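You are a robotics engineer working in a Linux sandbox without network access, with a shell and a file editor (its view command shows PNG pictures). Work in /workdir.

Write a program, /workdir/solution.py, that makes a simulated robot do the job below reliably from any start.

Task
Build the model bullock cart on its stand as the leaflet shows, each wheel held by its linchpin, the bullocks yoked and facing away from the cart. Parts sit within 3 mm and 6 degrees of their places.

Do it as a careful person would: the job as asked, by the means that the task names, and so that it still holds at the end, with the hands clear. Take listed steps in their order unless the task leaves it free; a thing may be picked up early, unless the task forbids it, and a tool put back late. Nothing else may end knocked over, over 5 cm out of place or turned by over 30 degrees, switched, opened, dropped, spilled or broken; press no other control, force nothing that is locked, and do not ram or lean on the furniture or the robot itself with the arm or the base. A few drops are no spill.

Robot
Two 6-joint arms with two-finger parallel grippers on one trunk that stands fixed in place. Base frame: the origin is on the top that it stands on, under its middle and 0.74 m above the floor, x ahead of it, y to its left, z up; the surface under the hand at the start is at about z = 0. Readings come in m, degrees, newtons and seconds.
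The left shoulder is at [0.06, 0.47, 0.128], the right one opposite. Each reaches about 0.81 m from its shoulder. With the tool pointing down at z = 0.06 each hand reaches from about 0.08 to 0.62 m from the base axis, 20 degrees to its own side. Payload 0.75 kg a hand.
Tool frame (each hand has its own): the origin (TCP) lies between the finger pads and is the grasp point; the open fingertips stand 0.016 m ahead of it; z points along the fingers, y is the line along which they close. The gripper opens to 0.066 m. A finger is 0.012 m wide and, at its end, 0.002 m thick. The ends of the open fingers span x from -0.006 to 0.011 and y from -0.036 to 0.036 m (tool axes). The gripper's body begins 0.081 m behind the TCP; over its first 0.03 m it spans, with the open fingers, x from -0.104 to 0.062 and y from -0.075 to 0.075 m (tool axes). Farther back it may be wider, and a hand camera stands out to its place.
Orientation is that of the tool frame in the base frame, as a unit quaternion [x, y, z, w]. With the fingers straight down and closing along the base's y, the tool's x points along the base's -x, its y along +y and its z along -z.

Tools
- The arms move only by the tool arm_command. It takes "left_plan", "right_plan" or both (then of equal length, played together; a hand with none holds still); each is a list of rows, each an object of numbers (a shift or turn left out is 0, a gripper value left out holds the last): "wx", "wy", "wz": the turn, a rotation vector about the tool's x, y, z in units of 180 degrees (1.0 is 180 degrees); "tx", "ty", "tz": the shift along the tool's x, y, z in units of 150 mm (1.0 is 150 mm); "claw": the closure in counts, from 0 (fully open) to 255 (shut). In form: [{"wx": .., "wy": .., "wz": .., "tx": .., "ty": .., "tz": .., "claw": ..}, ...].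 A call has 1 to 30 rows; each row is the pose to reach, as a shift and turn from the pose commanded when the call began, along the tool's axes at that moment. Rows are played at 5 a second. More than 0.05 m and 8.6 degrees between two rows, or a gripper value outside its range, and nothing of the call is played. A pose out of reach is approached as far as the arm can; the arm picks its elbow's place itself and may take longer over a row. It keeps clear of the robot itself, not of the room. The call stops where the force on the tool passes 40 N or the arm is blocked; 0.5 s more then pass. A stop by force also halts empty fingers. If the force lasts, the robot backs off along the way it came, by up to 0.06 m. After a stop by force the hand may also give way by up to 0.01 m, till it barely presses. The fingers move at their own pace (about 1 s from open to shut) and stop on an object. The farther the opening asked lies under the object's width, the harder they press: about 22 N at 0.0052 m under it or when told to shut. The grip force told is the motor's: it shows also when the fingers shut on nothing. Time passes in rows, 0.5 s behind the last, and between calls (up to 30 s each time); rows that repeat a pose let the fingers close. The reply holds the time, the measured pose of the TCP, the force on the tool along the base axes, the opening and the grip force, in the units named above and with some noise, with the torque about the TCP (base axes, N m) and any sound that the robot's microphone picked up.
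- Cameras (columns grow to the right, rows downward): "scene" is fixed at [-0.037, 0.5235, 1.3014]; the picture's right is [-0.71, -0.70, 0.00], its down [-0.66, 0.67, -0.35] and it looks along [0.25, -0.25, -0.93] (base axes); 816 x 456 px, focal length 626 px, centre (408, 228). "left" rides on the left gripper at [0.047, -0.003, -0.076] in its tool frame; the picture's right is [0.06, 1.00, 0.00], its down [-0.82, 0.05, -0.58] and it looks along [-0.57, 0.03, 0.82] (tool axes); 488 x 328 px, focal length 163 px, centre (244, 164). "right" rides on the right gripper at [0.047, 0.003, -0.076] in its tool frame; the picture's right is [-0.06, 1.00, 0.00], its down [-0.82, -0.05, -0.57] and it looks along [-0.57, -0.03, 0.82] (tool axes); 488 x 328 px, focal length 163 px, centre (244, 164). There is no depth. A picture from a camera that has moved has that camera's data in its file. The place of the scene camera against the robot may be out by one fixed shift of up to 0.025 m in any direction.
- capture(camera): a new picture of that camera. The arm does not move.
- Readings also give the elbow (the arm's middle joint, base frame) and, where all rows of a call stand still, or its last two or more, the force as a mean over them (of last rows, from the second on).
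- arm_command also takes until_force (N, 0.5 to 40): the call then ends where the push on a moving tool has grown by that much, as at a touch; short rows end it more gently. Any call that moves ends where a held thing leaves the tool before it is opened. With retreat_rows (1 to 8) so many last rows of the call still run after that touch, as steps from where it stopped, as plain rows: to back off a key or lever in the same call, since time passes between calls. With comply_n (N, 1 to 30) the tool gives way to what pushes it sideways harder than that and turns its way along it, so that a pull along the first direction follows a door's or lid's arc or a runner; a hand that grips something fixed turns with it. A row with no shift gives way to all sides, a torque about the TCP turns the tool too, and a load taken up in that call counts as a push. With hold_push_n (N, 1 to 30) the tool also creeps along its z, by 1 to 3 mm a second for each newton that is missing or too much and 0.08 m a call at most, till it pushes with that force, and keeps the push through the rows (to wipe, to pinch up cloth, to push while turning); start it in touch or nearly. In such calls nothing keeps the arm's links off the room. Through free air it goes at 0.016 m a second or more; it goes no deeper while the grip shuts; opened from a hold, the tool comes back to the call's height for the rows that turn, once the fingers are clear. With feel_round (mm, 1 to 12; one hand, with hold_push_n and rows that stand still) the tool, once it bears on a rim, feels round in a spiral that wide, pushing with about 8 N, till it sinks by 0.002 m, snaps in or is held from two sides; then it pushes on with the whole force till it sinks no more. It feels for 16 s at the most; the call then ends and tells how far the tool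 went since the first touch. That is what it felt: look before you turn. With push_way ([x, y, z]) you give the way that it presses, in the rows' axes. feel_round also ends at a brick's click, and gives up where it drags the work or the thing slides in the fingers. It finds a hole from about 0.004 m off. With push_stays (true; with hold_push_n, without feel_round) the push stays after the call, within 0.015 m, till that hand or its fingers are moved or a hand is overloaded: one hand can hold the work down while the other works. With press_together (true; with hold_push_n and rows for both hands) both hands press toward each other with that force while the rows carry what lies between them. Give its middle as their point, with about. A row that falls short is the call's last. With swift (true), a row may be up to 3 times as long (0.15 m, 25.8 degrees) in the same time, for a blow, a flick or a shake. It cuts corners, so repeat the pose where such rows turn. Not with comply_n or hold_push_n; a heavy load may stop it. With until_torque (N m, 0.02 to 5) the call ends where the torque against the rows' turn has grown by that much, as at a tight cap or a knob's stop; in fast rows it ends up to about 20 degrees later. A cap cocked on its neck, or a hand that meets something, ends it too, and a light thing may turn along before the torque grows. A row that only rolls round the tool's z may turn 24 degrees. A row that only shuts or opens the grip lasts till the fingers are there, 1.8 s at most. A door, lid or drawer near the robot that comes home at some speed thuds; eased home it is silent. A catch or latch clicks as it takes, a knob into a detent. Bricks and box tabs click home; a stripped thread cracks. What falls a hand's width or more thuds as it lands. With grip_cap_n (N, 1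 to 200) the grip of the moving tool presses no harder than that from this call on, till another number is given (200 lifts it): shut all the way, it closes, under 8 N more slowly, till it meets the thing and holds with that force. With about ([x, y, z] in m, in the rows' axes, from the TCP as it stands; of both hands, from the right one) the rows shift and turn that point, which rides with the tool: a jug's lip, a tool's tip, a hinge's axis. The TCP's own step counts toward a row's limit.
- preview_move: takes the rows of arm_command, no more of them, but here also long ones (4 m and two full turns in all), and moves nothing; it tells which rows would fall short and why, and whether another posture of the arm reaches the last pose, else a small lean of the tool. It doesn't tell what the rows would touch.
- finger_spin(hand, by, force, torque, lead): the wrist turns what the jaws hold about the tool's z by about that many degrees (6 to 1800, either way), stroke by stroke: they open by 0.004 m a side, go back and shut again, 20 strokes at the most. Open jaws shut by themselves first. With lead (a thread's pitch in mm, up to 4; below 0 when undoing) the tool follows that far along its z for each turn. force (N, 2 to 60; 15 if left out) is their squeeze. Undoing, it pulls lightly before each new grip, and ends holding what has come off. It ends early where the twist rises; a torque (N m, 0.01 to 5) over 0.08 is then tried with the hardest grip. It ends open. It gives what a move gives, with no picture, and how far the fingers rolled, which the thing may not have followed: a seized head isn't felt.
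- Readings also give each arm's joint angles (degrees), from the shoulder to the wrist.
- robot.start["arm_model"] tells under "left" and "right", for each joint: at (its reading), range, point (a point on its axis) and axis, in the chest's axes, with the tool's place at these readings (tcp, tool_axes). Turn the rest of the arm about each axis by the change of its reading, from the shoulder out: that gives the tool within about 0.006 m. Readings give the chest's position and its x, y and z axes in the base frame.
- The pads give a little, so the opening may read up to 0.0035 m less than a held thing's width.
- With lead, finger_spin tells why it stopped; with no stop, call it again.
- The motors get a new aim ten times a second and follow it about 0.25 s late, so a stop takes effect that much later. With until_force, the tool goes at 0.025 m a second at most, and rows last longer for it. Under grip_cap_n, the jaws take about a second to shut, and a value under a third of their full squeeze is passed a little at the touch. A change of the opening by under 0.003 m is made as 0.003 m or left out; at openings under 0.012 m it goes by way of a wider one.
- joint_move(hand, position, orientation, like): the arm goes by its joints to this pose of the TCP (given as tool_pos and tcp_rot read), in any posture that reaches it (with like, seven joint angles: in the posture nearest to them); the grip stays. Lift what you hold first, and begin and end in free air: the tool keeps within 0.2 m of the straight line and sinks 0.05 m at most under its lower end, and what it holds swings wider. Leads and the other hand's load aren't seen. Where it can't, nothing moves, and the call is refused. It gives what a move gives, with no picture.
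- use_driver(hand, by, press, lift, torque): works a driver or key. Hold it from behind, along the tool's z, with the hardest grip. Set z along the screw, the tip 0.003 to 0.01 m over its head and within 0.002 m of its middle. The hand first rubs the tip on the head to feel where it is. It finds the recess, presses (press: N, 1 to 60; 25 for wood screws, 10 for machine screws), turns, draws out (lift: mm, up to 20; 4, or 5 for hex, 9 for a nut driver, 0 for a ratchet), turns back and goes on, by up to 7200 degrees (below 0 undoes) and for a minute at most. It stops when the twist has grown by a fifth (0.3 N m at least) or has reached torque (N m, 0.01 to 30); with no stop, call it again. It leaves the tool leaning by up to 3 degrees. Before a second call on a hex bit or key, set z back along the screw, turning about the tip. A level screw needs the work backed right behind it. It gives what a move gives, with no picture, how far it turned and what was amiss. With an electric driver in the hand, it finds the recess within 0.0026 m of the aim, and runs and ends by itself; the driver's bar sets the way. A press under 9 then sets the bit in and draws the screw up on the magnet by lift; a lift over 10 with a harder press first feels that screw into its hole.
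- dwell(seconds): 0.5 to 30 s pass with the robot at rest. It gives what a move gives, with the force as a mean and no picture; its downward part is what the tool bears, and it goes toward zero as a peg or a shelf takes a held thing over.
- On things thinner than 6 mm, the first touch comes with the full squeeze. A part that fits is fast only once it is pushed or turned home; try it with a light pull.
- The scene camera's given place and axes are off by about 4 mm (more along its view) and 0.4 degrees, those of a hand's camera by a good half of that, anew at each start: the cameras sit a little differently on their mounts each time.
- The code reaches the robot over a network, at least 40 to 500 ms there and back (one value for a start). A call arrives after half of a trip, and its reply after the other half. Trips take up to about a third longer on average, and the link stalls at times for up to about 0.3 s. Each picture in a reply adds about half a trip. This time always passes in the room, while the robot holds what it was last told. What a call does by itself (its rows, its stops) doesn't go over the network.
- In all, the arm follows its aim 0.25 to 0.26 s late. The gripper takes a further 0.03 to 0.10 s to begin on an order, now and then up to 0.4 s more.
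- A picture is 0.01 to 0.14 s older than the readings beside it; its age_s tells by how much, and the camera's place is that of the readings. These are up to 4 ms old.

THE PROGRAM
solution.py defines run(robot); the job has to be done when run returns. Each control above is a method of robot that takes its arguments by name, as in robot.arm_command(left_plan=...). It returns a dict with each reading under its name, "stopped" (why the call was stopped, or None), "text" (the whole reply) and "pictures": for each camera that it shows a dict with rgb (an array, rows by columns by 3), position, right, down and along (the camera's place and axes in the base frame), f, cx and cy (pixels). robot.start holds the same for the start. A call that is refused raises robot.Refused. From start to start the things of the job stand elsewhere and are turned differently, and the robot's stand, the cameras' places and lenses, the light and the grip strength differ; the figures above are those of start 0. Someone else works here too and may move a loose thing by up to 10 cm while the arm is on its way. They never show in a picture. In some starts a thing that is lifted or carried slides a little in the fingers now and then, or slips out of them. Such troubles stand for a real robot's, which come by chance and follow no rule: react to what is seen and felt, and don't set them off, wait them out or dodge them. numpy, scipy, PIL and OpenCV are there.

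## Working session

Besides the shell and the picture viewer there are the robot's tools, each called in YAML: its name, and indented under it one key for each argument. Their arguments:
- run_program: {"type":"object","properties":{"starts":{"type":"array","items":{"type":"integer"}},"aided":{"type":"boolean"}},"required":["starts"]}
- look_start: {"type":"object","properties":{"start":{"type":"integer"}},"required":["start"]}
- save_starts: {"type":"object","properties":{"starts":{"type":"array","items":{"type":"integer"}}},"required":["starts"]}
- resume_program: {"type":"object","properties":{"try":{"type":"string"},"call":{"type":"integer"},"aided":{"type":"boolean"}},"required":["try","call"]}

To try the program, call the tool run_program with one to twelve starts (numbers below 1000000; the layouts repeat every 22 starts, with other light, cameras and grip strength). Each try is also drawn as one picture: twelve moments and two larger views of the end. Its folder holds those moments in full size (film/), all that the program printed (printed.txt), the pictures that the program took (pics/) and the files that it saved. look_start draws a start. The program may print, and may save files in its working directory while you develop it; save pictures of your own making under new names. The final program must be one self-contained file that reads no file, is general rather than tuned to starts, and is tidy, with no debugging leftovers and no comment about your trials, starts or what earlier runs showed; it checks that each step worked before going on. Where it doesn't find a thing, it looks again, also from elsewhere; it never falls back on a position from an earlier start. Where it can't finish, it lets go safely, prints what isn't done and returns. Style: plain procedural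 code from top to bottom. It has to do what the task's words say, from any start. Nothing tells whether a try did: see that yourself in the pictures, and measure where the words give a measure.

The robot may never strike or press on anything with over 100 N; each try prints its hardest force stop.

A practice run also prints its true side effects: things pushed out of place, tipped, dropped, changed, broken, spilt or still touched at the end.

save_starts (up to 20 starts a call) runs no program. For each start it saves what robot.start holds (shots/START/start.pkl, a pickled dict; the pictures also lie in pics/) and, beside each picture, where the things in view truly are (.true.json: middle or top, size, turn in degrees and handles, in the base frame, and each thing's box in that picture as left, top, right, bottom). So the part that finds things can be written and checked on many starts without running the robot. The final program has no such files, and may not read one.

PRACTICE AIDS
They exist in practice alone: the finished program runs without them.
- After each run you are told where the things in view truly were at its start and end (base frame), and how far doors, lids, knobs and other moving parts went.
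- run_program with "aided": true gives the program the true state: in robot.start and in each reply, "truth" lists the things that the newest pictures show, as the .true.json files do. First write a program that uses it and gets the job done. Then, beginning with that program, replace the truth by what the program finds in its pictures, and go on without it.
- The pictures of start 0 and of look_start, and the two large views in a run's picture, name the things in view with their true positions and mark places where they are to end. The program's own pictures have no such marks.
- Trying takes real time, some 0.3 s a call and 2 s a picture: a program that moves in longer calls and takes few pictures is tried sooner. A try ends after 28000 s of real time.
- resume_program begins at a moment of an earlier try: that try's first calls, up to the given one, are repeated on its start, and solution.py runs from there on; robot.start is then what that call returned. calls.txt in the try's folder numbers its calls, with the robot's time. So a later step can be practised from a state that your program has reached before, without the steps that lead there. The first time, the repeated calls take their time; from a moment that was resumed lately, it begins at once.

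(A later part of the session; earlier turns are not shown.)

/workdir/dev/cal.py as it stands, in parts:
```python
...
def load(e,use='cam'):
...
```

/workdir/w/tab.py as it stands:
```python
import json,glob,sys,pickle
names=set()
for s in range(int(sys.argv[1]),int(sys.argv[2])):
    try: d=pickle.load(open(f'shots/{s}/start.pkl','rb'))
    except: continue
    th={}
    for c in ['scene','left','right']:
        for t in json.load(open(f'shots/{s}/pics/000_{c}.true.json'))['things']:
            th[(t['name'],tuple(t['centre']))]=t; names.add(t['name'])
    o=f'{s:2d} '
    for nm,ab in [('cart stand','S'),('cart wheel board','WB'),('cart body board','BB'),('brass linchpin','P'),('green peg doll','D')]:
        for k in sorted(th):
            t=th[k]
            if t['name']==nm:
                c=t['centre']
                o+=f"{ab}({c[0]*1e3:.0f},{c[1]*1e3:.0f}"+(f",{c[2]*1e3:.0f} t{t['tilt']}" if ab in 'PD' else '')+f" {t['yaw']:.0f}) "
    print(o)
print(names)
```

```bash
cd /workdir; cat src/p4_filter.py; cat dev/lib.py dev/par.py dev/cal.py
```

```text
# ---------------------------------------------------------------- what is where
# One Kalman filter holds the pose of every body (hands, cameras, things) and the errors of the
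# joint readings. A body's pose is kept in the frame of its parent: a hand, the stand or none.

world = Record()
WOBBLE = spread(0.3, 0.12)


def new_states(doubt):
    size = len(world.doubt)
    world.doubt = np.pad(world.doubt, (0, 6))
    world.doubt[size:, size:] = doubt
    return slice(size, size + 6)


def new_body(name, form, pose, doubt, parent=None):
    body = Record(name=name, form=form, pose=pose, parent=parent, slot=new_states(doubt), side=None, known=True)
    world.bodies.append(body)
    return body


def locate(body):
    """A body's pose in the base frame, and its twist per unit of each state of the filter."""
    above, slope = locate(body.parent) if body.parent else (frame(), np.zeros((6, len(world.doubt))))
    if body.side:
        above = tool_at(body.side, body.joints + body.offsets)
        slope[:, body.offset_slot] = jacobian(body.side, body.joints + body.offsets)
    slope = adjoint(inv(body.pose)) @ slope
    slope[:, body.slot] += np.eye(6)
    return above @ body.pose, slope


def place_of(body):
    return locate(body)[0]


def relative(base, body):
    """As locate, but in the frame of another body."""
    (base_pose, base_slope), (pose, slope) = locate(base), locate(body)
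    pose = inv(base_pose) @ pose
    return pose, slope - adjoint(inv(pose)) @ base_slope


def shift_states(change):
    for body in world.bodies:
        body.pose = body.pose @ from_twist(change[body.slot])
        if body.side:
            body.offsets = body.offsets + change[body.offset_slot]


def blend(measure, matrix, vector):
    """Takes in normal equations for a twist; measure() gives that twist and its slope."""
    done = np.zeros(len(world.doubt))
    for _ in range(3):
        twist, slope = measure()
        gain = world.doubt @ slope.T @ inv(np.eye(6) + matrix @ slope @ world.doubt @ slope.T)
        change = gain @ (vector + matrix @ (slope @ done - twist))
        shift_states(change - done)
        done = change
    doubt = world.doubt - gain @ matrix @ slope @ world.doubt
    world.doubt = (doubt + doubt.T) / 2


def loosen(body, doubt, about=None):
    """Adds doubt, given in the frame about (else the body's own), to the pose of a body."""
    carry = np.eye(6) if about is None else adjoint(inv(place_of(body)) @ about)
    world.doubt[body.slot, body.slot] += carry @ doubt @ carry.T


def attach(body, parent):
    """Makes a body, where it is now, ride with a new parent."""
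    body.pose, slope = relative(parent, body) if parent else locate(body)
    body.parent = parent
    carry = np.eye(len(world.doubt))
    carry[body.slot] = slope
    world.doubt = carry @ world.doubt @ carry.T


def set_joints(arm, joints):
    """New readings. The part of their error that depends on the posture fades into a new one."""
    kept = np.exp(-abs(joints - arm.joints).sum() / 1.0 - 0.01)
    arm.joints, arm.pose = joints, from_twist(kept * to_twist(arm.pose))
    world.doubt[arm.slot] *= kept
    world.doubt[:, arm.slot] *= kept
    world.doubt[arm.slot, arm.slot] += (1 - kept**2) * WOBBLE


def take_fit(picture, body, fit):
    """Takes a fit into the filter, trusting it no further than the model and the lens allow."""
    middle = fit.edges.points.mean(0)
    distance = norm(middle) / MM
    sight = frame(middle, Rotation.align_vectors([middle], [Z])[0].as_matrix())
    carry = adjoint(inv(fit.anchor) @ sight)
    floor = carry @ spread(distance * np.array([6e-4, 6e-4, 2e-3]), 0.08) @ carry.T
    weight = 1 / (1 + fit.count / 300)
    soften = inv(np.eye(6) + weight * fit.matrix @ floor) * weight

    def measure():
        pose, slope = relative(picture.arm.camera, body)
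        return to_twist(inv(fit.anchor) @ pose), slope

    blend(measure, soften @ fit.matrix, soften @ fit.vector)


def blockers_in(picture, but):
    """The shapes, with their poses in the camera's frame, that may hide the body but."""
    view = inv(place_of(picture.arm.camera))
    return [(body.form, view @ place_of(body)) for body in world.bodies
            if body.form and body.known and body is not but]


def fit_body(picture, body):
    """Fits a body near where the filter expects it."""
    expected, slope = relative(picture.arm.camera, body)
    doubt, blockers = slope @ world.doubt @ slope.T, blockers_in(picture, body)
    edges, pose = outline(picture, body.form, expected, blockers, 3), expected
    if len(edges.uv) < 10:
        return None
    if ((edges.slope @ doubt) * edges.slope).sum(1).max() > 1.0:
        pose = rough_fit(picture, body.form, pose, doubt, blockers)
    fit = fine_fit(picture, body.form, pose, expected, doubt, blockers)
    if fit:
        off = to_twist(inv(expected) @ fit.pose)
        fit.surprise = off @ np.linalg.solve(doubt + spread(0.1, 0.05), off)
    return fit
import glob,pickle,sys,time
for _f in sorted(glob.glob('/workdir/src/p*.py')): exec(compile(open(_f).read(),_f,'exec'))
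np.set_printoptions(precision=2,suppress=True,linewidth=200)
U6=np.array([1e3,1e3,1e3,57.3,57.3,57.3])
def mkpic(p):
    R=Rotation.from_matrix(np.array([p['right'],p['down'],p['along']],float).T).as_matrix()
    return Record(rgb=p['rgb'].astype(np.float32),light=(p['rgb'].astype(np.float32)/255)**2.2,f=p['f'],centre=np.array([p['cx']-.5,p['cy']-.5]),paints={},given=frame(p['position'],R))
def draw(pic,EE,s=2,crop=None,text='',r=None):
    im=cv2.resize(pic.rgb[...,::-1].astype(np.uint8),None,fx=s,fy=s,interpolation=cv2.INTER_CUBIC)
    for E in EE:
        for i,p in enumerate(E.uv):
            ok=E.good[i] if hasattr(E,'good') else None
            cv2.circle(im,tuple(int(round(x)) for x in((p+.5)*s-.5)*16),int(16*(r or 0.5+s/8)),(255,255,0) if ok is None else (0,255,0) if ok else (255,0,255),-1,cv2.LINE_AA,4)
    if crop is not None:
        c=[int(max(0,v)*s) for v in crop]; im=im[c[1]:c[3],c[0]:c[2]].copy()
    if im.size==0: im=np.zeros((20,20,3),np.uint8)
    cv2.putText(im,text,(3,14),0,.5,(0,0,0),3); cv2.putText(im,text,(3,14),0,.5,(255,255,255),1)
    return im
def tile(ims,cols,out='/workdir/w/a.png'):
    ims=list(ims); H=max(i.shape[0] for i in ims); W=max(i.shape[1] for i in ims)
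    ims=[cv2.copyMakeBorder(i,0,H-i.shape[0],0,W-i.shape[1],0) for i in ims]
    while len(ims)%cols: ims.append(ims[0]*0)
    cv2.imwrite(out,np.vstack([np.hstack(ims[i:i+cols]) for i in range(0,len(ims),cols)]))
def zoom(pic,EE,size=380,text='',pad=8,centre=None):
    uv=np.vstack([E.uv for E in (centre or EE)]); c=(uv.min(0)+uv.max(0))/2; h=np.ptp(uv,axis=0).max()/2+pad; s=size/2/h
    M=np.array([[s,0,size/2-s*c[0]],[0,s,size/2-s*c[1]]]); im=cv2.warpAffine(pic.rgb[...,::-1].astype(np.uint8),M,(size,size),flags=cv2.INTER_CUBIC)
    for E in EE:
        for i,p in enumerate(E.uv):
            ok=E.good[i] if hasattr(E,'good') else None
            cv2.circle(im,tuple(int(round(x)) for x in(M@[*p,1])*16),16,(255,255,0) if ok is None else (0,255,0) if ok else (255,0,255),-1,cv2.LINE_AA,4)
    cv2.putText(im,text,(3,14),0,.5,(0,0,0),3); cv2.putText(im,text,(3,14),0,.5,(255,255,255),1)
    return im
from lib import *
class P(dict):
    __getattr__=dict.__getitem__
PAR={}; FN={}
def reg(name,**p):
    def d(f): PAR[name]=p; FN[name]=lambda q:f(P(q)); return f
    return d
@reg('stand',z0=1.,hx=135,hy=80,gz=79,pz=14,p0=41.5,p1=102.5,pyi=20.5,pyo=43.5,pd=6,bx0=-100,bx1=-20,bw=18,bz0=48,bz1=66,ax=-65,az=56,cw=8,cl=34,cz0=48,cz1=64,ar=4,al=70,g0=-88,g1=-45,gr=3.8,kx0=-90,kx1=-30,kw=7.5)
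def _(p):
    return shape(('grey',box(-p.hx,p.hx,-p.hy,p.hy,p.z0,p.pz),box(p.p0,p.p1,p.pyi,p.pyo,p.pd,p.pz),box(p.p0,p.p1,-p.pyo,-p.pyi,p.pd,p.pz)),
      ('brown',box(p.bx0,p.bx1,-p.bw,p.bw,p.bz0,p.bz1)),('brown',box(p.ax-p.cw,p.ax+p.cw,-p.cl,p.cl,p.cz0,p.cz1)),
      ('black',box(p.kx0,p.kx1,-p.kw,p.kw,p.pz,p.bz0)),('',lathe([(2,-p.al),(p.ar,3-p.al),(p.ar,p.al-3),(2,p.al)],(p.ax,0,p.az),1)),
      *[('brown',lathe([(p.gr,p.bz1),(p.gr,p.gz-2),(p.gr-1,p.gz)],(g,0,0))) for g in(p.g0,p.g1)])
@reg('board',z0=1.,hx=140,hy=130,t=14)
def _(p): return shape(('pine',box(-p.hx,p.hx,-p.hy,p.hy,p.z0,p.t)))
@reg('finger',xa=7.4,xb=-1.9,zt=16.3,y0=.3,k=.1,ka=.21,kb=.255,t0=.6,ko=.4,cx=16.,cz=-50.5,cr=10.,ci=7.3,co=26.5)
def _(p):
    def sec(z,out=None):
        d=p.zt-z; a,b,i=p.xa+p.ka*d,p.xb-p.kb*d,p.y0+p.k*d; o=out or p.y0+p.t0+p.ko*d
        return [(b,i,z),(a,i,z),(a,o,z),(b,o,z)]
    return [('black',np.array([sec(p.zt),sec(-25)])),('',np.array([sec(-25),sec(-42,25),sec(-58,25)])),('',lathe([(p.cr,p.ci),(p.cr,p.co)],(p.cx,0,p.cz),1,12)),('',box(-19,18.5,7.6,26,-81,-57))]
def fingers(p,gap):
    return shape(*[(c,(r+[0,gap*500,0])*[1,s,1]) for s in(1,-1) for c,r in FN['finger'](p)])
@reg('wheel',R=39.5,t=4.,ri=32.5,hr=9.,hl=10.,br=4.7)
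def _(p):
    return shape(('red',lathe([(p.R,-p.t),(p.R,p.t)],corners=48),lathe([(p.ri,-p.t),(p.ri,p.t)],corners=48)),('',lathe([(p.ri-1,-1.5),(p.ri-1,1.5)])),
      ('red',lathe([(p.hr,-p.hl),(p.hr,p.hl)]),lathe([(p.br,-p.hl),(p.br,p.hl)])))
@reg('pin',r0=.7,z0=2.5,r1=1.5,z1=14.,r2=2.5,z2=21.,r3=4.5,z3=23.,r4=6.,z4=33.5,r5=3.2,L=37.)
def _(p):
    return shape(('brass',lathe([(p.r0,0),(p.r1,p.z0),(p.r1,p.z1)])),('brass',lathe([(p.r2,p.z1),(p.r2,p.z2)])),('brass',lathe([(p.r3,p.z2),(p.r4,p.z3),(p.r4,p.z4),(p.r5,p.L)])))
@reg('doll',r0=5.,z0=2.,r1=7.,z1=22.,r2=5.,z2=26.,fz=31.,fr=6.,tz=36.,tr=7.,th=5.)
def _(p):
    return shape(('green',lathe([(p.r0,0),(p.r1,p.z0),(p.r1,p.z1),(p.r2,p.z2)])),('skin',egg((0,0,p.fz),(p.fr,p.fr,p.fr),90)),('green',egg((0,0,p.tz),(p.th,p.tr,p.tr),90)))
@reg('yoke',bz=5.,hl=45.,w=6.5,h=10.,br=5.,bx=45.,hr=3.8)
def _(p):
    return shape(('orange',box(-p.w,p.w,-p.hl,p.hl,0,p.h),lathe([(p.hr,0),(p.hr,p.h)])),*[('orange',egg((0,s*p.bx,p.bz),(p.br,p.br,p.br))) for s in(1,-1)])
@reg('bed',x0=-125.3,x1=0.,w=28.,h=12.,s0=-117.5,s1=-32.5,si=19.2,so=24.8,sd=3.,h0=-88.,h1=-45.,hr=4.4,dx=-14.,dr=7.5,dd=3.,pw=6.,p0=0.,p1=12.,pl=106.,gx=97.,gr=3.3,gz=26.)
def _(p):
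    return shape(('yellow',box(p.x0,p.x1,-p.w,p.w,0,p.h),*[box(p.s0,p.s1,s*p.si,s*p.so,p.sd,p.h) for s in(1,-1)],*[lathe([(p.hr,0),(p.hr,p.h)],(x,0,0)) for x in(p.h0,p.h1)],lathe([(p.dr,p.dd),(p.dr,p.h)],(p.dx,0,0))),
      ('yellow',box(p.x1-1,p.pl,-p.pw,p.pw,p.p0,p.p1)),('brown',lathe([(p.gr,p.p1),(p.gr,p.gz-2),(p.gr-1,p.gz)],(p.gx,0,0))))
@reg('rail',L=46.,t=2.5,z0=38.,z1=43.,b=42.,bt=2.4,bz=14.,sx=39.5,sw=2.,st=1.5)
def _(p):
    return shape(('blue',box(-p.L,p.L,-p.t,p.t,p.z0,p.z1)),('blue',box(-p.b,p.b,-p.bt,p.bt,0,p.bz)),*[('blue',box(x-p.sw,x+p.sw,-p.st,p.st,p.bz,p.z0)) for x in np.linspace(-p.sx,p.sx,7)])
@reg('bull',bl=30.,bw=11.,bh=8.,x=-4.5,z=49.,a=31.,b=12.,c=15.,sx=-8.,sz=50.,sa=12.,sb=12.5,sc=15.3,ux=5.,uz=66.,ua=8.,ub=7.,uc=8.,nx=25.,nz=58.,na=13.,nb=9.,nc=10.,npi=-30.,hx=45.,hz=63.,ha=12.,hb=7.,hc=8.,hp=35.,l0=-25.5,l1=20.5,ly=6.,lr=2.8,lR=4.,
  ox=41.,oy=4.,oz=68.,px=41.,py=10.,pz=76.,qx=41.,qy=9.,qz=85.,ex=39.,ey=11.,ez=64.,eb=5.)
def _(p,coat='white'):
    pieces=[('green',box(-p.bl,p.bl,-p.bw,p.bw,0,p.bh)),(coat,egg((p.x,0,p.z),(p.a,p.b,p.c))),('pink',egg((p.sx,0,p.sz),(p.sa,p.sb,p.sc))),(coat,egg((p.ux,0,p.uz),(p.ua,p.ub,p.uc))),(coat,egg((p.nx,0,p.nz),(p.na,p.nb,p.nc),p.npi)),(coat,egg((p.hx,0,p.hz),(p.ha,p.hb,p.hc),p.hp))]
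    for s in(1,-1):
        pieces+=[(coat,rod((x,s*p.ly,p.bh),(x,s*p.ly,46),p.lr,p.lR)) for x in(p.l0,p.l1)]
        pieces+=[('orange',rod((p.ox,s*p.oy,p.oz),(p.px,s*p.py,p.pz),2.2,1.8)),('orange',rod((p.px,s*p.py,p.pz),(p.qx,s*p.qy,p.qz),1.8,1)),(coat,egg((p.ex,s*p.ey,p.ez),(1.6,p.eb,2.5)))]
    return shape(*pieces)
import os
def savepar(): pickle.dump(PAR,open('/workdir/w/par.pkl','wb'))
if os.path.exists('/workdir/w/par.pkl'):
    for _k,_v in pickle.load(open('/workdir/w/par.pkl','rb')).items(): PAR[_k].update({a:b for a,b in _v.items() if a in PAR[_k]})
from par import *
MOUNT={'left':[0.04705,-0.0027,-0.0752,-0.48996,-0.46076,1.45931],'right':[0.04705,0.0028,-0.0766,-0.46829,-0.49793,1.57509]}
def setup():
    world.doubt=np.zeros((0,0)); world.bodies=[]; world.arms={}
    for h in SHOULDER:
        a=new_body(h,None,frame(),WOBBLE); a.side=h; a.joints=np.zeros(6); a.offsets=np.zeros(6)
        a.offset_slot=new_states(np.diag((np.array([1.5,.8,.8,4,1,1.5])*DEG)**2)); a.gap=None
        a.mount=from_twist(np.array(MOUNT[h])); a.camera=new_body(h+'cam',None,a.mount,spread(2,.2),a); world.arms[h]=a
def load(e,use='cam'):
    for h,a in world.arms.items():
        r=e['r']; T=frame(r[h+'_tool_pos'],Rotation.from_quat(r[h+'_tcp_rot']).as_matrix())
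        if h==e['cam']:
            pic=mkpic(e['pic']); pic.arm=a
            if use=='cam': T=pic.given@inv(a.mount)
        set_joints(a,joints_at(h,T))
        if a.gap!=r[h+'_finger_gap']: a.gap=r[h+'_finger_gap']; a.form=fingers(PAR['finger'],a.gap)
    return pic
def Rz(d): return turn(Z,d*DEG)[:3,:3]
if __name__=='__main__':
  for use in('cam','tool'):
    LL=pickle.load(open('../runs/008_start0/log.pkl','rb')); setup(); flat=spread((.5,.5,.3),(.05,.05,.4))
    st=new_body('stand',FN['stand'](PAR['stand']),frame((.328,.199,0),Rz(184)),flat)
    B=[st]+[new_body('board',FN['board'](PAR['board']),frame(p,Rz(y)),flat) for p,y in(((.345,.45,0),0),((.347,-.04,0),-1))]
    ims=[]; out={}; D=[]
    for i,e in enumerate(LL):
        if e['kind']!='pic' or e['cam']=='scene': continue
        pic=load(e,use); EE=[]; txt=f'{i} '; c0=place_of(pic.arm.camera)
        for b in B:
            f=fit_body(pic,b)
            if f and f.count>30:
                EE.append(f.edges); txt+=f'{f.support:.2f}/{f.colour:.2f}/{f.surprise:.0f} '
                if f.support>.5 and f.surprise<40: take_fit(pic,b,f)
        out[i]=place_of(pic.arm.camera); D.append(to_twist(inv(c0)@out[i])*U6)
        if len(D)%9==1: ims.append(draw(pic,EE,1.1,text=txt))
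    print(use,1.48*np.median(abs(np.array(D)),0))
    for a in world.arms.values(): print(a.offsets/DEG,to_twist(inv(a.mount)@a.camera.pose)*U6)
    for b in B: print(b.pose[:3,3]*1e3,to_twist(b.pose)[3:]/DEG)
    if use=='cam': tile(ims[:12],3); pickle.dump((out,[b.pose for b in B],{h:(a.offsets,a.camera.pose) for h,a in world.arms.items()}),open('../w/cal8.pkl','wb'))
```

```bash
cd /workdir; cat dev/drv.py; cat solution.py; python3 - <<'E'
import pickle
P=pickle.load(open('w/par.pkl','rb'))
for k,v in P.items(): print(k,{a:round(float(b),1) for a,b in v.items()})
E
python3 w/tab.py 0 22
```

```text
from kin import *
import pickle,time
class Drv:
    def __init__(s,robot):
        s.robot=robot; s.r=robot.start; s.cmd={h:read(s.r,h) for h in SH}; s.log=[]; s.claw={h:0 for h in SH}
    def rows(s,h,poses,claw=None):
        out=[]
        for G in poses:
            v=log6(inv(s.cmd[h])@G); row=dict(zip(['tx','ty','tz','wx','wy','wz'],map(float,np.r_[v[:3]/0.15,v[3:]/np.pi])))
            if claw is not None: row['claw']=claw
            out.append(row)
        return out
    def play(s,h,poses,claw=None,quiet=True,**kw):
        for i in range(0,len(poses),30):
            P=poses[i:i+30]
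            for G in P: assert ik(h,G) is not None,('reach',G[:3,3])
            s.r=s.robot.arm_command(**{h+'_plan':s.rows(h,P,claw)},**kw); s.cmd[h]=P[-1]
            s.log.append(dict(kind='move',hand=h,cmd=P[-1],r={k:v for k,v in s.r.items() if k not in('pictures',)}))
            if s.r['stopped']: print('STOP',s.r['stopped'],s.r['text'][:300])
        return s.r
    def go(s,h,G,claw=None,hold=1,step=0.04,**kw):
        v=log6(inv(s.cmd[h])@G); n=max(1,int(np.ceil(max(np.linalg.norm(v[:3])/step,np.degrees(np.linalg.norm(v[3:]))/8))))
        return s.play(h,[s.cmd[h]@exp6(v*i/n) for i in list(range(1,n+1))+[n]*hold],claw,**kw)
    def cap(s,c,tag=''):
        p=s.robot.capture(camera=c)
        s.log.append(dict(kind='pic',cam=c,tag=tag,pic=p['pictures'][c],truth=p.get('truth'),cmd=dict(s.cmd),r={k:v for k,v in s.r.items() if k not in('pictures',)}))
        return p['pictures'][c]
    def save(s): pickle.dump(s.log,open('log.pkl','wb'))
def look(h,target,dist,yaw,pitch,roll=0):
    """tool pose whose camera looks at target from dist"""
    M=pose([0,0,0],yaw,pitch,roll); R=M[:3,:3]
    ray=R@np.array([-0.35,0,0.937]); cam=np.array(target)-dist*ray
    M[:3,3]=cam-R@[0.047,0,-0.076]; return M
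def hand_points(gap=0.066):
    P=[[x,s*(gap/2+y),z] for s in(1,-1) for x,y,z in[(-.006,0,.016),(.011,.003,.016),(-.012,.02,-.025),(.016,.02,-.025),(-.02,.04,-.06),(.022,.04,-.06),(0,0,-.02)]]
    P+=[[x,y,z] for x in(-.035,0,.035) for y in(-.075,-.035,0,.035,.075) for z in(-.081,-.11)]
    P+=[[x,y,z] for x in(-.104,-.07,.062) for y in(-.022,.022) for z in(-.081,-.11,-.14)]+[[.047,0,-.062]]
    return np.array(P)
def clear(G,truth,margin=0.012):
    P=hand_points()@G[:3,:3].T+G[:3,3]
    if P[:,2].min()<margin: return False
    for t in truth:
        if t['name']=='cart leaflet':
            if ((P[:,0]-0.72*P[:,2]>t['centre'][0]-0.0965-2*margin)&(abs(P[:,1]-t['centre'][1])<.23)&(P[:,2]<.29)).any(): return False
            continue
        if 'size' not in t:
            if ((np.linalg.norm(P[:,:2]-t['centre'][:2],axis=1)<.13)&(P[:,2]<.08)).any(): return False
            continue
        sz=np.array(t['size'][:2]); 
        if t['tilt']>45: sz=np.array([t['size'][0],t['size'][2]])
        Q=(P-t['centre'])@rz(np.radians(t['yaw']))
        if ((abs(Q[:,:2])<sz/2+margin).all(1)&(P[:,2]<t['foot_top_z'][1]+margin)).any(): return False
    return True
def okq(h,G):
    q=ik(h,G)
    return q is not None and q[2]>np.radians(-58) and q[2]<np.radians(84) and .3<q[4]<2.1 and abs(q[3])<1.9 and abs(q[5])<2.9
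def sag(G): return T(np.eye(3),[0,0,.008])@G
def safe_go(d,h,G,truth,margin=0.014):
    if not okq(h,G): return False
    for lift in(0,.05,.1):
        A=d.cmd[h]; U=T(np.eye(3),[0,0,lift]); way=[A,U@A,U@G,G] if lift else [A,G]; path=[]
        for a,b in zip(way,way[1:]):
            v=log6(inv(a)@b); n=max(1,int(np.ceil(max(np.linalg.norm(v[:3])/.03,np.degrees(np.linalg.norm(v[3:]))/8))))
            path+=[a@exp6(v*i/n) for i in range(1,n+1)]
        if len(path)<29 and all(okq(h,P) and clear(P,truth,margin) for P in path) and 'every row' in d.robot.preview_move(**{h+'_plan':d.rows(h,path)})['text']:
            r=d.play(h,path+[G]*2)
            if 'out of reach' in r['text']: resync(d,h,read(r,h))
            return True
    return False
def resync(d,h,G):
    d.r=d.robot.joint_move(hand=h,position=G[:3,3].tolist(),orientation=Rot.from_matrix(G[:3,:3]).as_quat().tolist()); d.cmd[h]=G
import sys; sys.path.insert(0,'/workdir/dev')
from drv import *
def run(robot):
    d=Drv(robot); rng=np.random.default_rng(1); truth=list(robot.start['truth'])
    truth.append(dict(name='green peg doll',centre=[.182,.403,.021],size=[.014,.014,.041],yaw=0,tilt=0,foot_top_z=[0,.041]))
    def at(n,i=0): return np.array([t['centre'] for t in truth if t['name']==n][i])
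    def tour(h,tg,n,dist,tag,yaw=(-110,110),tilt=50):
        k=0
        for it in range(3000):
            G=look(h,tg+rng.uniform(-.01,.01,3),rng.uniform(*dist),rng.uniform(*yaw),rng.uniform(-tilt,tilt),rng.uniform(-tilt,tilt))
            if okq(h,G) and clear(G,truth,.02) and safe_go(d,h,G,truth):
                d.cap(h,tag); k+=1
                if k==n: return
        print('few',tag,k)
    d.go('right',pose([0.28,-0.35,0.22]))
    tour('left',at('cart stand'),5,(.2,.3),'stand',tilt=30)
    tour('left',at('cart stand')+[.065,.05,.02],5,(.11,.15),'axle')
    tour('left',at('white toy bullock'),9,(.13,.17),'white')
    tour('left',at('cart wheel'),8,(.13,.17),'wheel')
    tour('left',at('cart wheel board'),5,(.25,.32),'wboard',tilt=30)
    tour('left',at('brass linchpin',1),6,(.11,.14),'pin_up')
    tour('left',at('brass linchpin',0),7,(.11,.14),'pin_lie',(-170,170))
    tour('left',at('green peg doll'),6,(.12,.16),'doll',(-170,170))
    safe_go(d,'left',pose([.3,.47,.15]),truth)
    for c in(0,60,120,180,220,255,0):
        d.play('left',[d.cmd['left']]*6,c); d.cap('left',f'claw{c}')
    tour('right',at('cart body board'),5,(.25,.32),'bboard',tilt=30)
    tour('right',at('cart stand'),5,(.2,.32),'stand',tilt=60)
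    tour('right',at('cart bed')+[.04,0,0],7,(.12,.2),'bed')
    tour('right',at('cart bed')-[.09,0,0],3,(.12,.16),'bed')
    tour('right',at('cart side rail'),8,(.12,.16),'rail')
    tour('right',at('cart yoke'),6,(.12,.16),'yoke')
    tour('right',at('black toy bullock'),5,(.13,.17),'black')
    safe_go(d,'right',pose([.3,-.1,.15]),truth)
    for c in(0,60,120,180,220,255,0):
        d.play('right',[d.cmd['right']]*6,c); d.cap('right',f'claw{c}')
    G=pose([.3,-.06,.17],80,-55); d.go('right',pose([.3,-.1,.2])); d.go('right',G)
    d.go('left',pose([.3,.4,.2]))
    for y in(-90,-45,0,45,90):
        G=pose([.32,.12,.17],y); d.go('left',G,hold=2); d.cap('right','hand'); d.cap('scene','hand')
    d.save()
stand {'z0': 2.1, 'hx': 135.4, 'hy': 80.3, 'gz': 79.4, 'pz': 15.9, 'p0': 41.5, 'p1': 102.9, 'pyi': 20.5, 'pyo': 43.8, 'pd': 8.0, 'bx0': -100.0, 'bx1': -20.1, 'bw': 17.8, 'bz0': 50.6, 'bz1': 68.1, 'ax': -65.2, 'az': 56.0, 'cw': 7.8, 'cl': 33.8, 'cz0': 50.0, 'cz1': 67.0, 'ar': 4.0, 'al': 70.0, 'g0': -88.2, 'g1': -45.0, 'gr': 3.8, 'kx0': -90.1, 'kx1': -30.1, 'kw': 7.1}
board {'z0': 0.1, 'hx': 140.5, 'hy': 130.3, 't': 14.0}
finger {'xa': 8.9, 'xb': -1.4, 'zt': 15.7, 'y0': -0.1, 'k': 0.1, 'ka': 0.2, 'kb': 0.4, 't0': 0.9, 'ko': 0.5, 'cx': 16.0, 'cz': -50.5, 'cr': 10.0, 'ci': 7.3, 'co': 26.5}
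wheel {'R': 40.0, 't': 4.0, 'ri': 33.0, 'hr': 10.4, 'hl': 10.0, 'br': 5.4}
pin {'r0': 0.5, 'z0': 2.5, 'r1': 1.1, 'z1': 12.5, 'r2': 2.8, 'z2': 19.7, 'r3': 2.9, 'z3': 22.8, 'r4': 5.9, 'z4': 34.0, 'r5': 2.6, 'L': 36.9}
doll {'r0': 5.0, 'z0': 1.7, 'r1': 7.0, 'z1': 23.9, 'r2': 5.6, 'z2': 30.8, 'fz': 34.4, 'fr': 6.7, 'tz': 37.2, 'tr': 6.6, 'th': 4.2}
yoke {'bz': 4.9, 'hl': 49.7, 'w': 6.6, 'h': 9.7, 'br': 5.5, 'bx': 50.7, 'hr': 3.9}
bed {'x0': -125.2, 'x1': 0.2, 'w': 28.1, 'h': 11.7, 's0': -117.6, 's1': -32.5, 'si': 19.1, 'so': 25.1, 'sd': 3.5, 'h0': -88.0, 'h1': -44.9, 'hr': 4.3, 'dx': -13.8, 'dr': 7.4, 'dd': 3.9, 'pw': 6.1, 'p0': 0.7, 'p1': 11.5, 'pl': 106.4, 'gx': 97.5, 'gr': 3.3, 'gz': 25.9}
rail {'L': 45.9, 't': 2.4, 'z0': 36.7, 'z1': 43.0, 'b': 43.3, 'bt': 3.1, 'bz': 10.3, 'sx': 38.2, 'sw': 2.5, 'st': 2.0}
bull {'bl': 31.3, 'bw': 12.1, 'bh': 10.1, 'x': -3.8, 'z': 52.3, 'a': 32.2, 'b': 12.7, 'c': 16.3, 'sx': -7.7, 'sz': 52.3, 'sa': 14.4, 'sb': 12.8, 'sc': 16.0, 'ux': 4.2, 'uz': 69.6, 'ua': 7.9, 'ub': 5.9, 'uc': 8.0, 'nx': 24.4, 'nz': 59.8, 'na': 15.1, 'nb': 7.6, 'nc': 11.7, 'npi': -19.5, 'hx': 45.1, 'hz': 64.5, 'ha': 11.8, 'hb': 7.2, 'hc': 7.8, 'hp': 34.0, 'l0': -24.0, 'l1': 17.2, 'ly': 6.0, 'lr': 2.7, 'lR': 4.2, 'ox': 41.0, 'oy': 1.2, 'oz': 63.6, 'px': 41.4, 'py': 7.9, 'pz': 78.2, 'qx': 41.5, 'qy': 8.0, 'qz': 85.8, 'ex': 40.2, 'ey': 9.6, 'ez': 66.4, 'eb': 3.6}
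 0 S(328,199 -86) WB(345,450 -90) BB(347,-40 -91) P(191,578,6 t90 168) P(265,470,23 t0 -90) 
 1 S(306,190 -95) WB(345,450 -90) BB(329,-57 -94) P(194,403,6 t90 -180) P(215,528,23 t1 -164) D(219,594,21 t0 -124) 
 2 S(316,207 -85) BB(340,-72 -89) P(195,461,6 t90 5) P(209,560,20 t90 -42) D(233,616,21 t0 3) 
 3 S(325,208 -83) WB(345,450 -90) BB(304,-68 -89) D(398,641,21 t0 108) 
 4 S(344,190 -95) BB(338,-63 -88) P(191,495,6 t90 173) P(292,599,6 t90 34) D(194,544,21 t0 98) 
 5 S(335,168 -88) WB(345,400 -90) BB(287,-108 -79) P(174,415,6 t90 142) P(247,537,6 t90 -101) D(390,543,21 t0 131) 
 6 S(322,146 -90) BB(324,-115 -88) P(195,435,6 t90 -10) P(215,569,6 t90 -89) D(266,593,21 t0 29) 
 7 S(315,193 -89) WB(345,450 -90) BB(336,-62 -86) P(190,601,6 t90 -143) P(265,470,23 t0 -90) D(295,631,21 t0 -43) 
 8 S(313,203 -95) WB(339,447 -89) BB(326,-52 -84) P(258,465,23 t0 -89) P(310,524,20 t2 -15) D(382,611,21 t0 -102) 
 9 S(313,190 -94) BB(306,-61 -93) P(185,470,6 t90 -142) D(265,400,25 t0 -90) 
10 S(305,194 84) WB(345,450 -90) BB(352,-67 -90) P(173,568,6 t90 2) P(192,439,6 t90 0) D(265,400,25 t0 -90) 
11 S(327,206 -84) BB(342,-74 -87) P(191,428,6 t90 -141) P(194,584,6 t90 -178) D(265,400,25 t0 -90) 
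12 S(324,93 -84) BB(297,-162 -89) P(144,342,6 t90 -82) P(187,400,6 t90 -125) D(272,542,21 t0 153) 
13 S(306,157 -94) WB(345,400 -90) BB(346,-102 -90) P(186,348,6 t90 -1) P(194,487,6 t90 -171) D(299,586,21 t0 -120) 
14 S(327,197 -91) WB(334,445 -89) BB(332,-43 -88) P(217,465,20 t0 97) P(236,608,6 t90 -137) D(254,395,25 t0 -89) 
15 S(355,108 -92) BB(307,-165 -90) P(184,348,6 t90 -37) P(271,428,23 t0 -90) D(369,519,21 t0 110) 
16 S(316,101 -94) WB(345,350 -90) BB(343,-160 -94) P(176,335,6 t90 -57) P(265,430,23 t0 -90) D(265,300,25 t0 -90) 
17 S(333,206 -90) WB(309,444 -94) BB(332,-35 -93) P(206,532,20 t0 -178) P(245,397,20 t90 134) D(363,650,21 t0 -80) 
18 S(342,200 -80) WB(345,450 -90) BB(326,-70 -93) P(204,505,20 t90 90) P(219,604,6 t90 -91) D(265,400,25 t0 -90) 
19 S(335,202 -85) BB(319,-65 -82) P(186,409,6 t90 177) P(235,595,6 t90 81) D(194,527,21 t0 45) 
20 S(319,184 -90) BB(310,-76 -90) P(183,457,6 t90 -155) P(191,606,6 t90 -143) D(265,400,25 t0 -90) 
21 S(306,183 -90) BB(309,-74 -92) P(193,476,6 t90 -12) P(221,520,20 t0 51) D(251,627,21 t0 -111) 
{'cart wheel board', 'brass linchpin', 'black toy bullock', 'yellow plug', 'green cloth', 'yellow lead', 'cart bed', 'cart side rail', 'cart yoke', 'cart body board', 'white toy bullock', 'cart leaflet', 'cart wheel', 'green peg doll', 'cart stand'}
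```

```bash
cd /workdir; ls shots/0 shots/0/pics; cat shots/0/pics/000_left.true.json | head -c 3500; ls runs/008_start0 | head; cat w/l.py
```

```text
shots/0:
pics
start.pkl

shots/0/pics:
000_left.json
000_left.png
000_left.true.json
000_right.json
000_right.png
000_right.true.json
000_scene.json
000_scene.png
000_scene.true.json
{"time_s": 0.0, "things": [{"name": "cart stand", "centre": [0.328, 0.199, 0.04], "size": [0.16, 0.27, 0.079], "yaw": -86.0, "tilt": 0, "foot_top_z": [0.0, 0.079], "box": [129, 0, 263, 126]}, {"name": "cart wheel", "centre": [0.405, 0.525, 0.044], "size": [0.079, 0.079, 0.02], "yaw": 0.0, "tilt": 90, "foot_top_z": [0.004, 0.083], "box": [390, 63, 452, 120]}, {"name": "brass linchpin", "centre": [0.191, 0.578, 0.006], "size": [0.012, 0.012, 0.037], "yaw": 168.0, "tilt": 90, "foot_top_z": [0.0, 0.012]}, {"name": "cart side rail", "centre": [0.416, -0.087, 0.026], "size": [0.005, 0.092, 0.043], "yaw": -91.0, "tilt": 0, "foot_top_z": [0.004, 0.047], "box": [0, 87, 29, 133]}, {"name": "cart wheel", "centre": [0.405, 0.45, 0.044], "size": [0.079, 0.079, 0.02], "yaw": 0.0, "tilt": 90, "foot_top_z": [0.004, 0.083], "box": [350, 62, 400, 120]}, {"name": "brass linchpin", "centre": [0.265, 0.47, 0.023], "size": [0.012, 0.012, 0.037], "yaw": -90.0, "tilt": 0, "foot_top_z": [0.004, 0.041]}, {"name": "cart side rail", "centre": [0.415, -0.142, 0.026], "size": [0.005, 0.092, 0.043], "yaw": -91.0, "tilt": 0, "foot_top_z": [0.004, 0.047]}, {"name": "white toy bullock", "centre": [0.394, 0.37, 0.047], "size": [0.024, 0.09, 0.085], "yaw": -90.0, "tilt": 0, "foot_top_z": [0.004, 0.089], "box": [302, 47, 356, 121]}, {"name": "black toy bullock", "centre": [0.417, -0.027, 0.047], "size": [0.024, 0.09, 0.085], "yaw": -91.0, "tilt": 0, "foot_top_z": [0.004, 0.089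], "box": [0, 65, 82, 138]}, {"name": "cart bed", "centre": [0.354, 0.04, 0.035], "size": [0.056, 0.231, 0.026], "yaw": -91.0, "tilt": 0, "foot_top_z": [0.022, 0.048], "box": [40, 0, 133, 132]}, {"name": "cart yoke", "centre": [0.266, -0.088, 0.027], "size": [0.1, 0.013, 0.01], "yaw": -91.0, "tilt": 0, "foot_top_z": [0.022, 0.032]}, {"name": "cart body board", "centre": [0.347, -0.04, 0.011], "size": [0.26, 0.28, 0.022], "yaw": -91.0, "tilt": 0, "foot_top_z": [0.0, 0.022], "box": [0, 0, 154, 137]}, {"name": "cart leaflet", "centre": [0.607, 0.179, 0.133], "size": [0.42, 0.193, 0.265], "yaw": -91.0, "tilt": 0, "foot_top_z": [0.0, 0.265], "box": [67, 143, 348, 328]}, {"name": "green cloth", "centre": [0.388, -0.278, 0.024], "corners": [[0.304, -0.326, 0.002], [0.485, -0.333, 0.007], [0.487, -0.255, 0.001], [0.307, -0.245, 0.009]], "top_z": 0.063, "own_corners": [[0.387, -0.268, 0.001], [0.304, -0.326, 0.002], [0.439, -0.246, 0.033], [0.515, -0.295, 0.001]], "lies_open": 0.17}, {"name": "cart wheel board", "centre": [0.345, 0.45, 0.007], "size": [0.26, 0.28, 0.014], "yaw": -90.0, "tilt": 0, "foot_top_z": [0.0, 0.014], "box": [275, 0, 487, 133]}, {"name": "yellow plug", "centre": [0.259, -0.392, 0.02], "size": [0.012, 0.012, 0.048], "yaw": -90.0, "tilt": 90, "foot_top_z": [0.014, 0.026]}]}calls.txt
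film
film.png
log.pkl
pics
printed.txt
solution.py
import pickle,sys,cv2,numpy as np
sys.path.insert(0,'/workdir/dev')
from vis import *
LL=pickle.load(open(sys.argv[1]+'/log.pkl','rb'))
tags=sys.argv[2].split(','); s=float(sys.argv[3]); cols=int(sys.argv[4])
ims=[]
for i,e in enumerate(LL):
    if e['kind']=='pic' and (e['tag'] in tags or e['cam']+':'+e['tag'] in tags):
        im=e['pic']['rgb'][...,::-1]
        if len(sys.argv)>5:
            c=list(map(int,sys.argv[5].split(','))); im=im[c[1]:c[3],c[0]:c[2]]
        im=cv2.resize(im,None,fx=s,fy=s,interpolation=cv2.INTER_CUBIC); cv2.putText(im,str(i),(3,14),0,.5,(0,0,255),1); ims.append(im)
tile(ims,cols,'/workdir/w/a.png')
```

View /workdir/start0/pics/000_left.png

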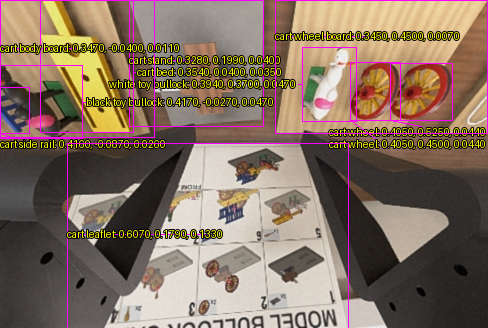

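View /workdir/start0/pics/000_scene.png

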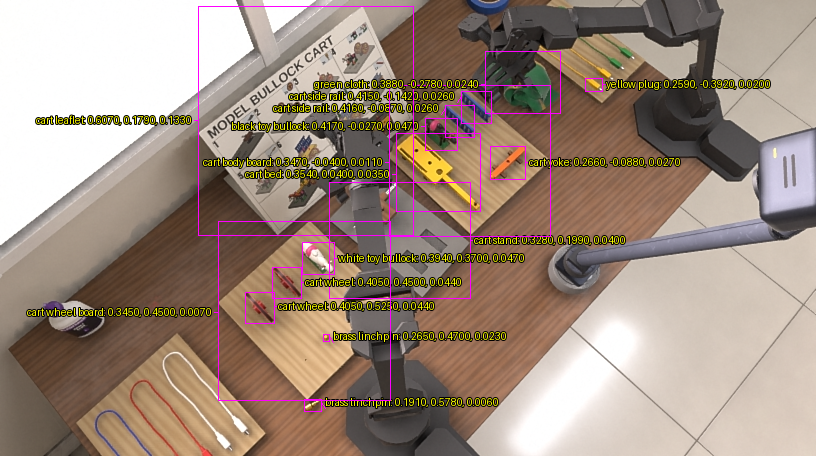

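```bash
cd /workdir; python3 - <<'E'
import pickle,numpy as np
s=pickle.load(open('shots/0/start.pkl','rb'))
print([k for k in s]); m=s['arm_model']['left']
print(m if len(str(m))<1500 else str(m)[:1500])
print(s['left_tcp_rot'],s['left_tool_pos'],s['left_finger_gap'])
E
python3 w/l.py runs/008_start0 right:hand,scene:hand 0.8 3 >/dev/null
```

```text
['stopped', 'text', 't', 'left_tool_pos', 'left_tcp_rot', 'left_force', 'left_moment', 'left_finger_gap', 'left_finger_force', 'left_joint angles', 'left_elbow', 'right_tool_pos', 'right_tcp_rot', 'right_force', 'right_moment', 'right_finger_gap', 'right_finger_force', 'right_joint angles', 'right_elbow', 'chest position', 'chest axes', 'pictures', 'arm_model']
{'at': [34.45, 8.53, 0.0, 80.63, 0.01, 91.74, 34.14], 'range': [[-175.0, 175.0], [-104.0, 70.0], [0.0, 0.0], [2.0, 178.0], [-175.0, 175.0], [-105.0, 126.0], [-175.0, 175.0]], 'point': [[0.06, 0.47, -0.048], [0.06, 0.47, 0.0], [0.06, 0.47, 0.0], [0.1452, 0.4115, 0.2879], [0.3102, 0.2984, 0.2908], [0.3926, 0.2418, 0.2923], [0.3913, 0.2428, 0.1876]], 'axis': [[0.0, 0.0, -1.0], [0.5657, 0.8246, 0.0], [0.0, 0.0, 0.0], [0.5657, 0.8246, 0.0], [-0.8246, 0.5656, -0.0147], [0.5657, 0.8246, -0.0001], [0.013, -0.0088, 0.9999]], 'slides': [False, False, False, False, False, False, False], 'tcp': [0.3901, 0.2436, 0.0926], 'tool_axes': [[-0.9999, 0.0045, 0.0122], [0.0046, 1.0, 0.0087], [-0.0122, 0.0088, -0.9999]]}
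[0.003, 1.0, 0.004, -0.006] [0.3903, 0.2436, 0.2206] 0.066
```

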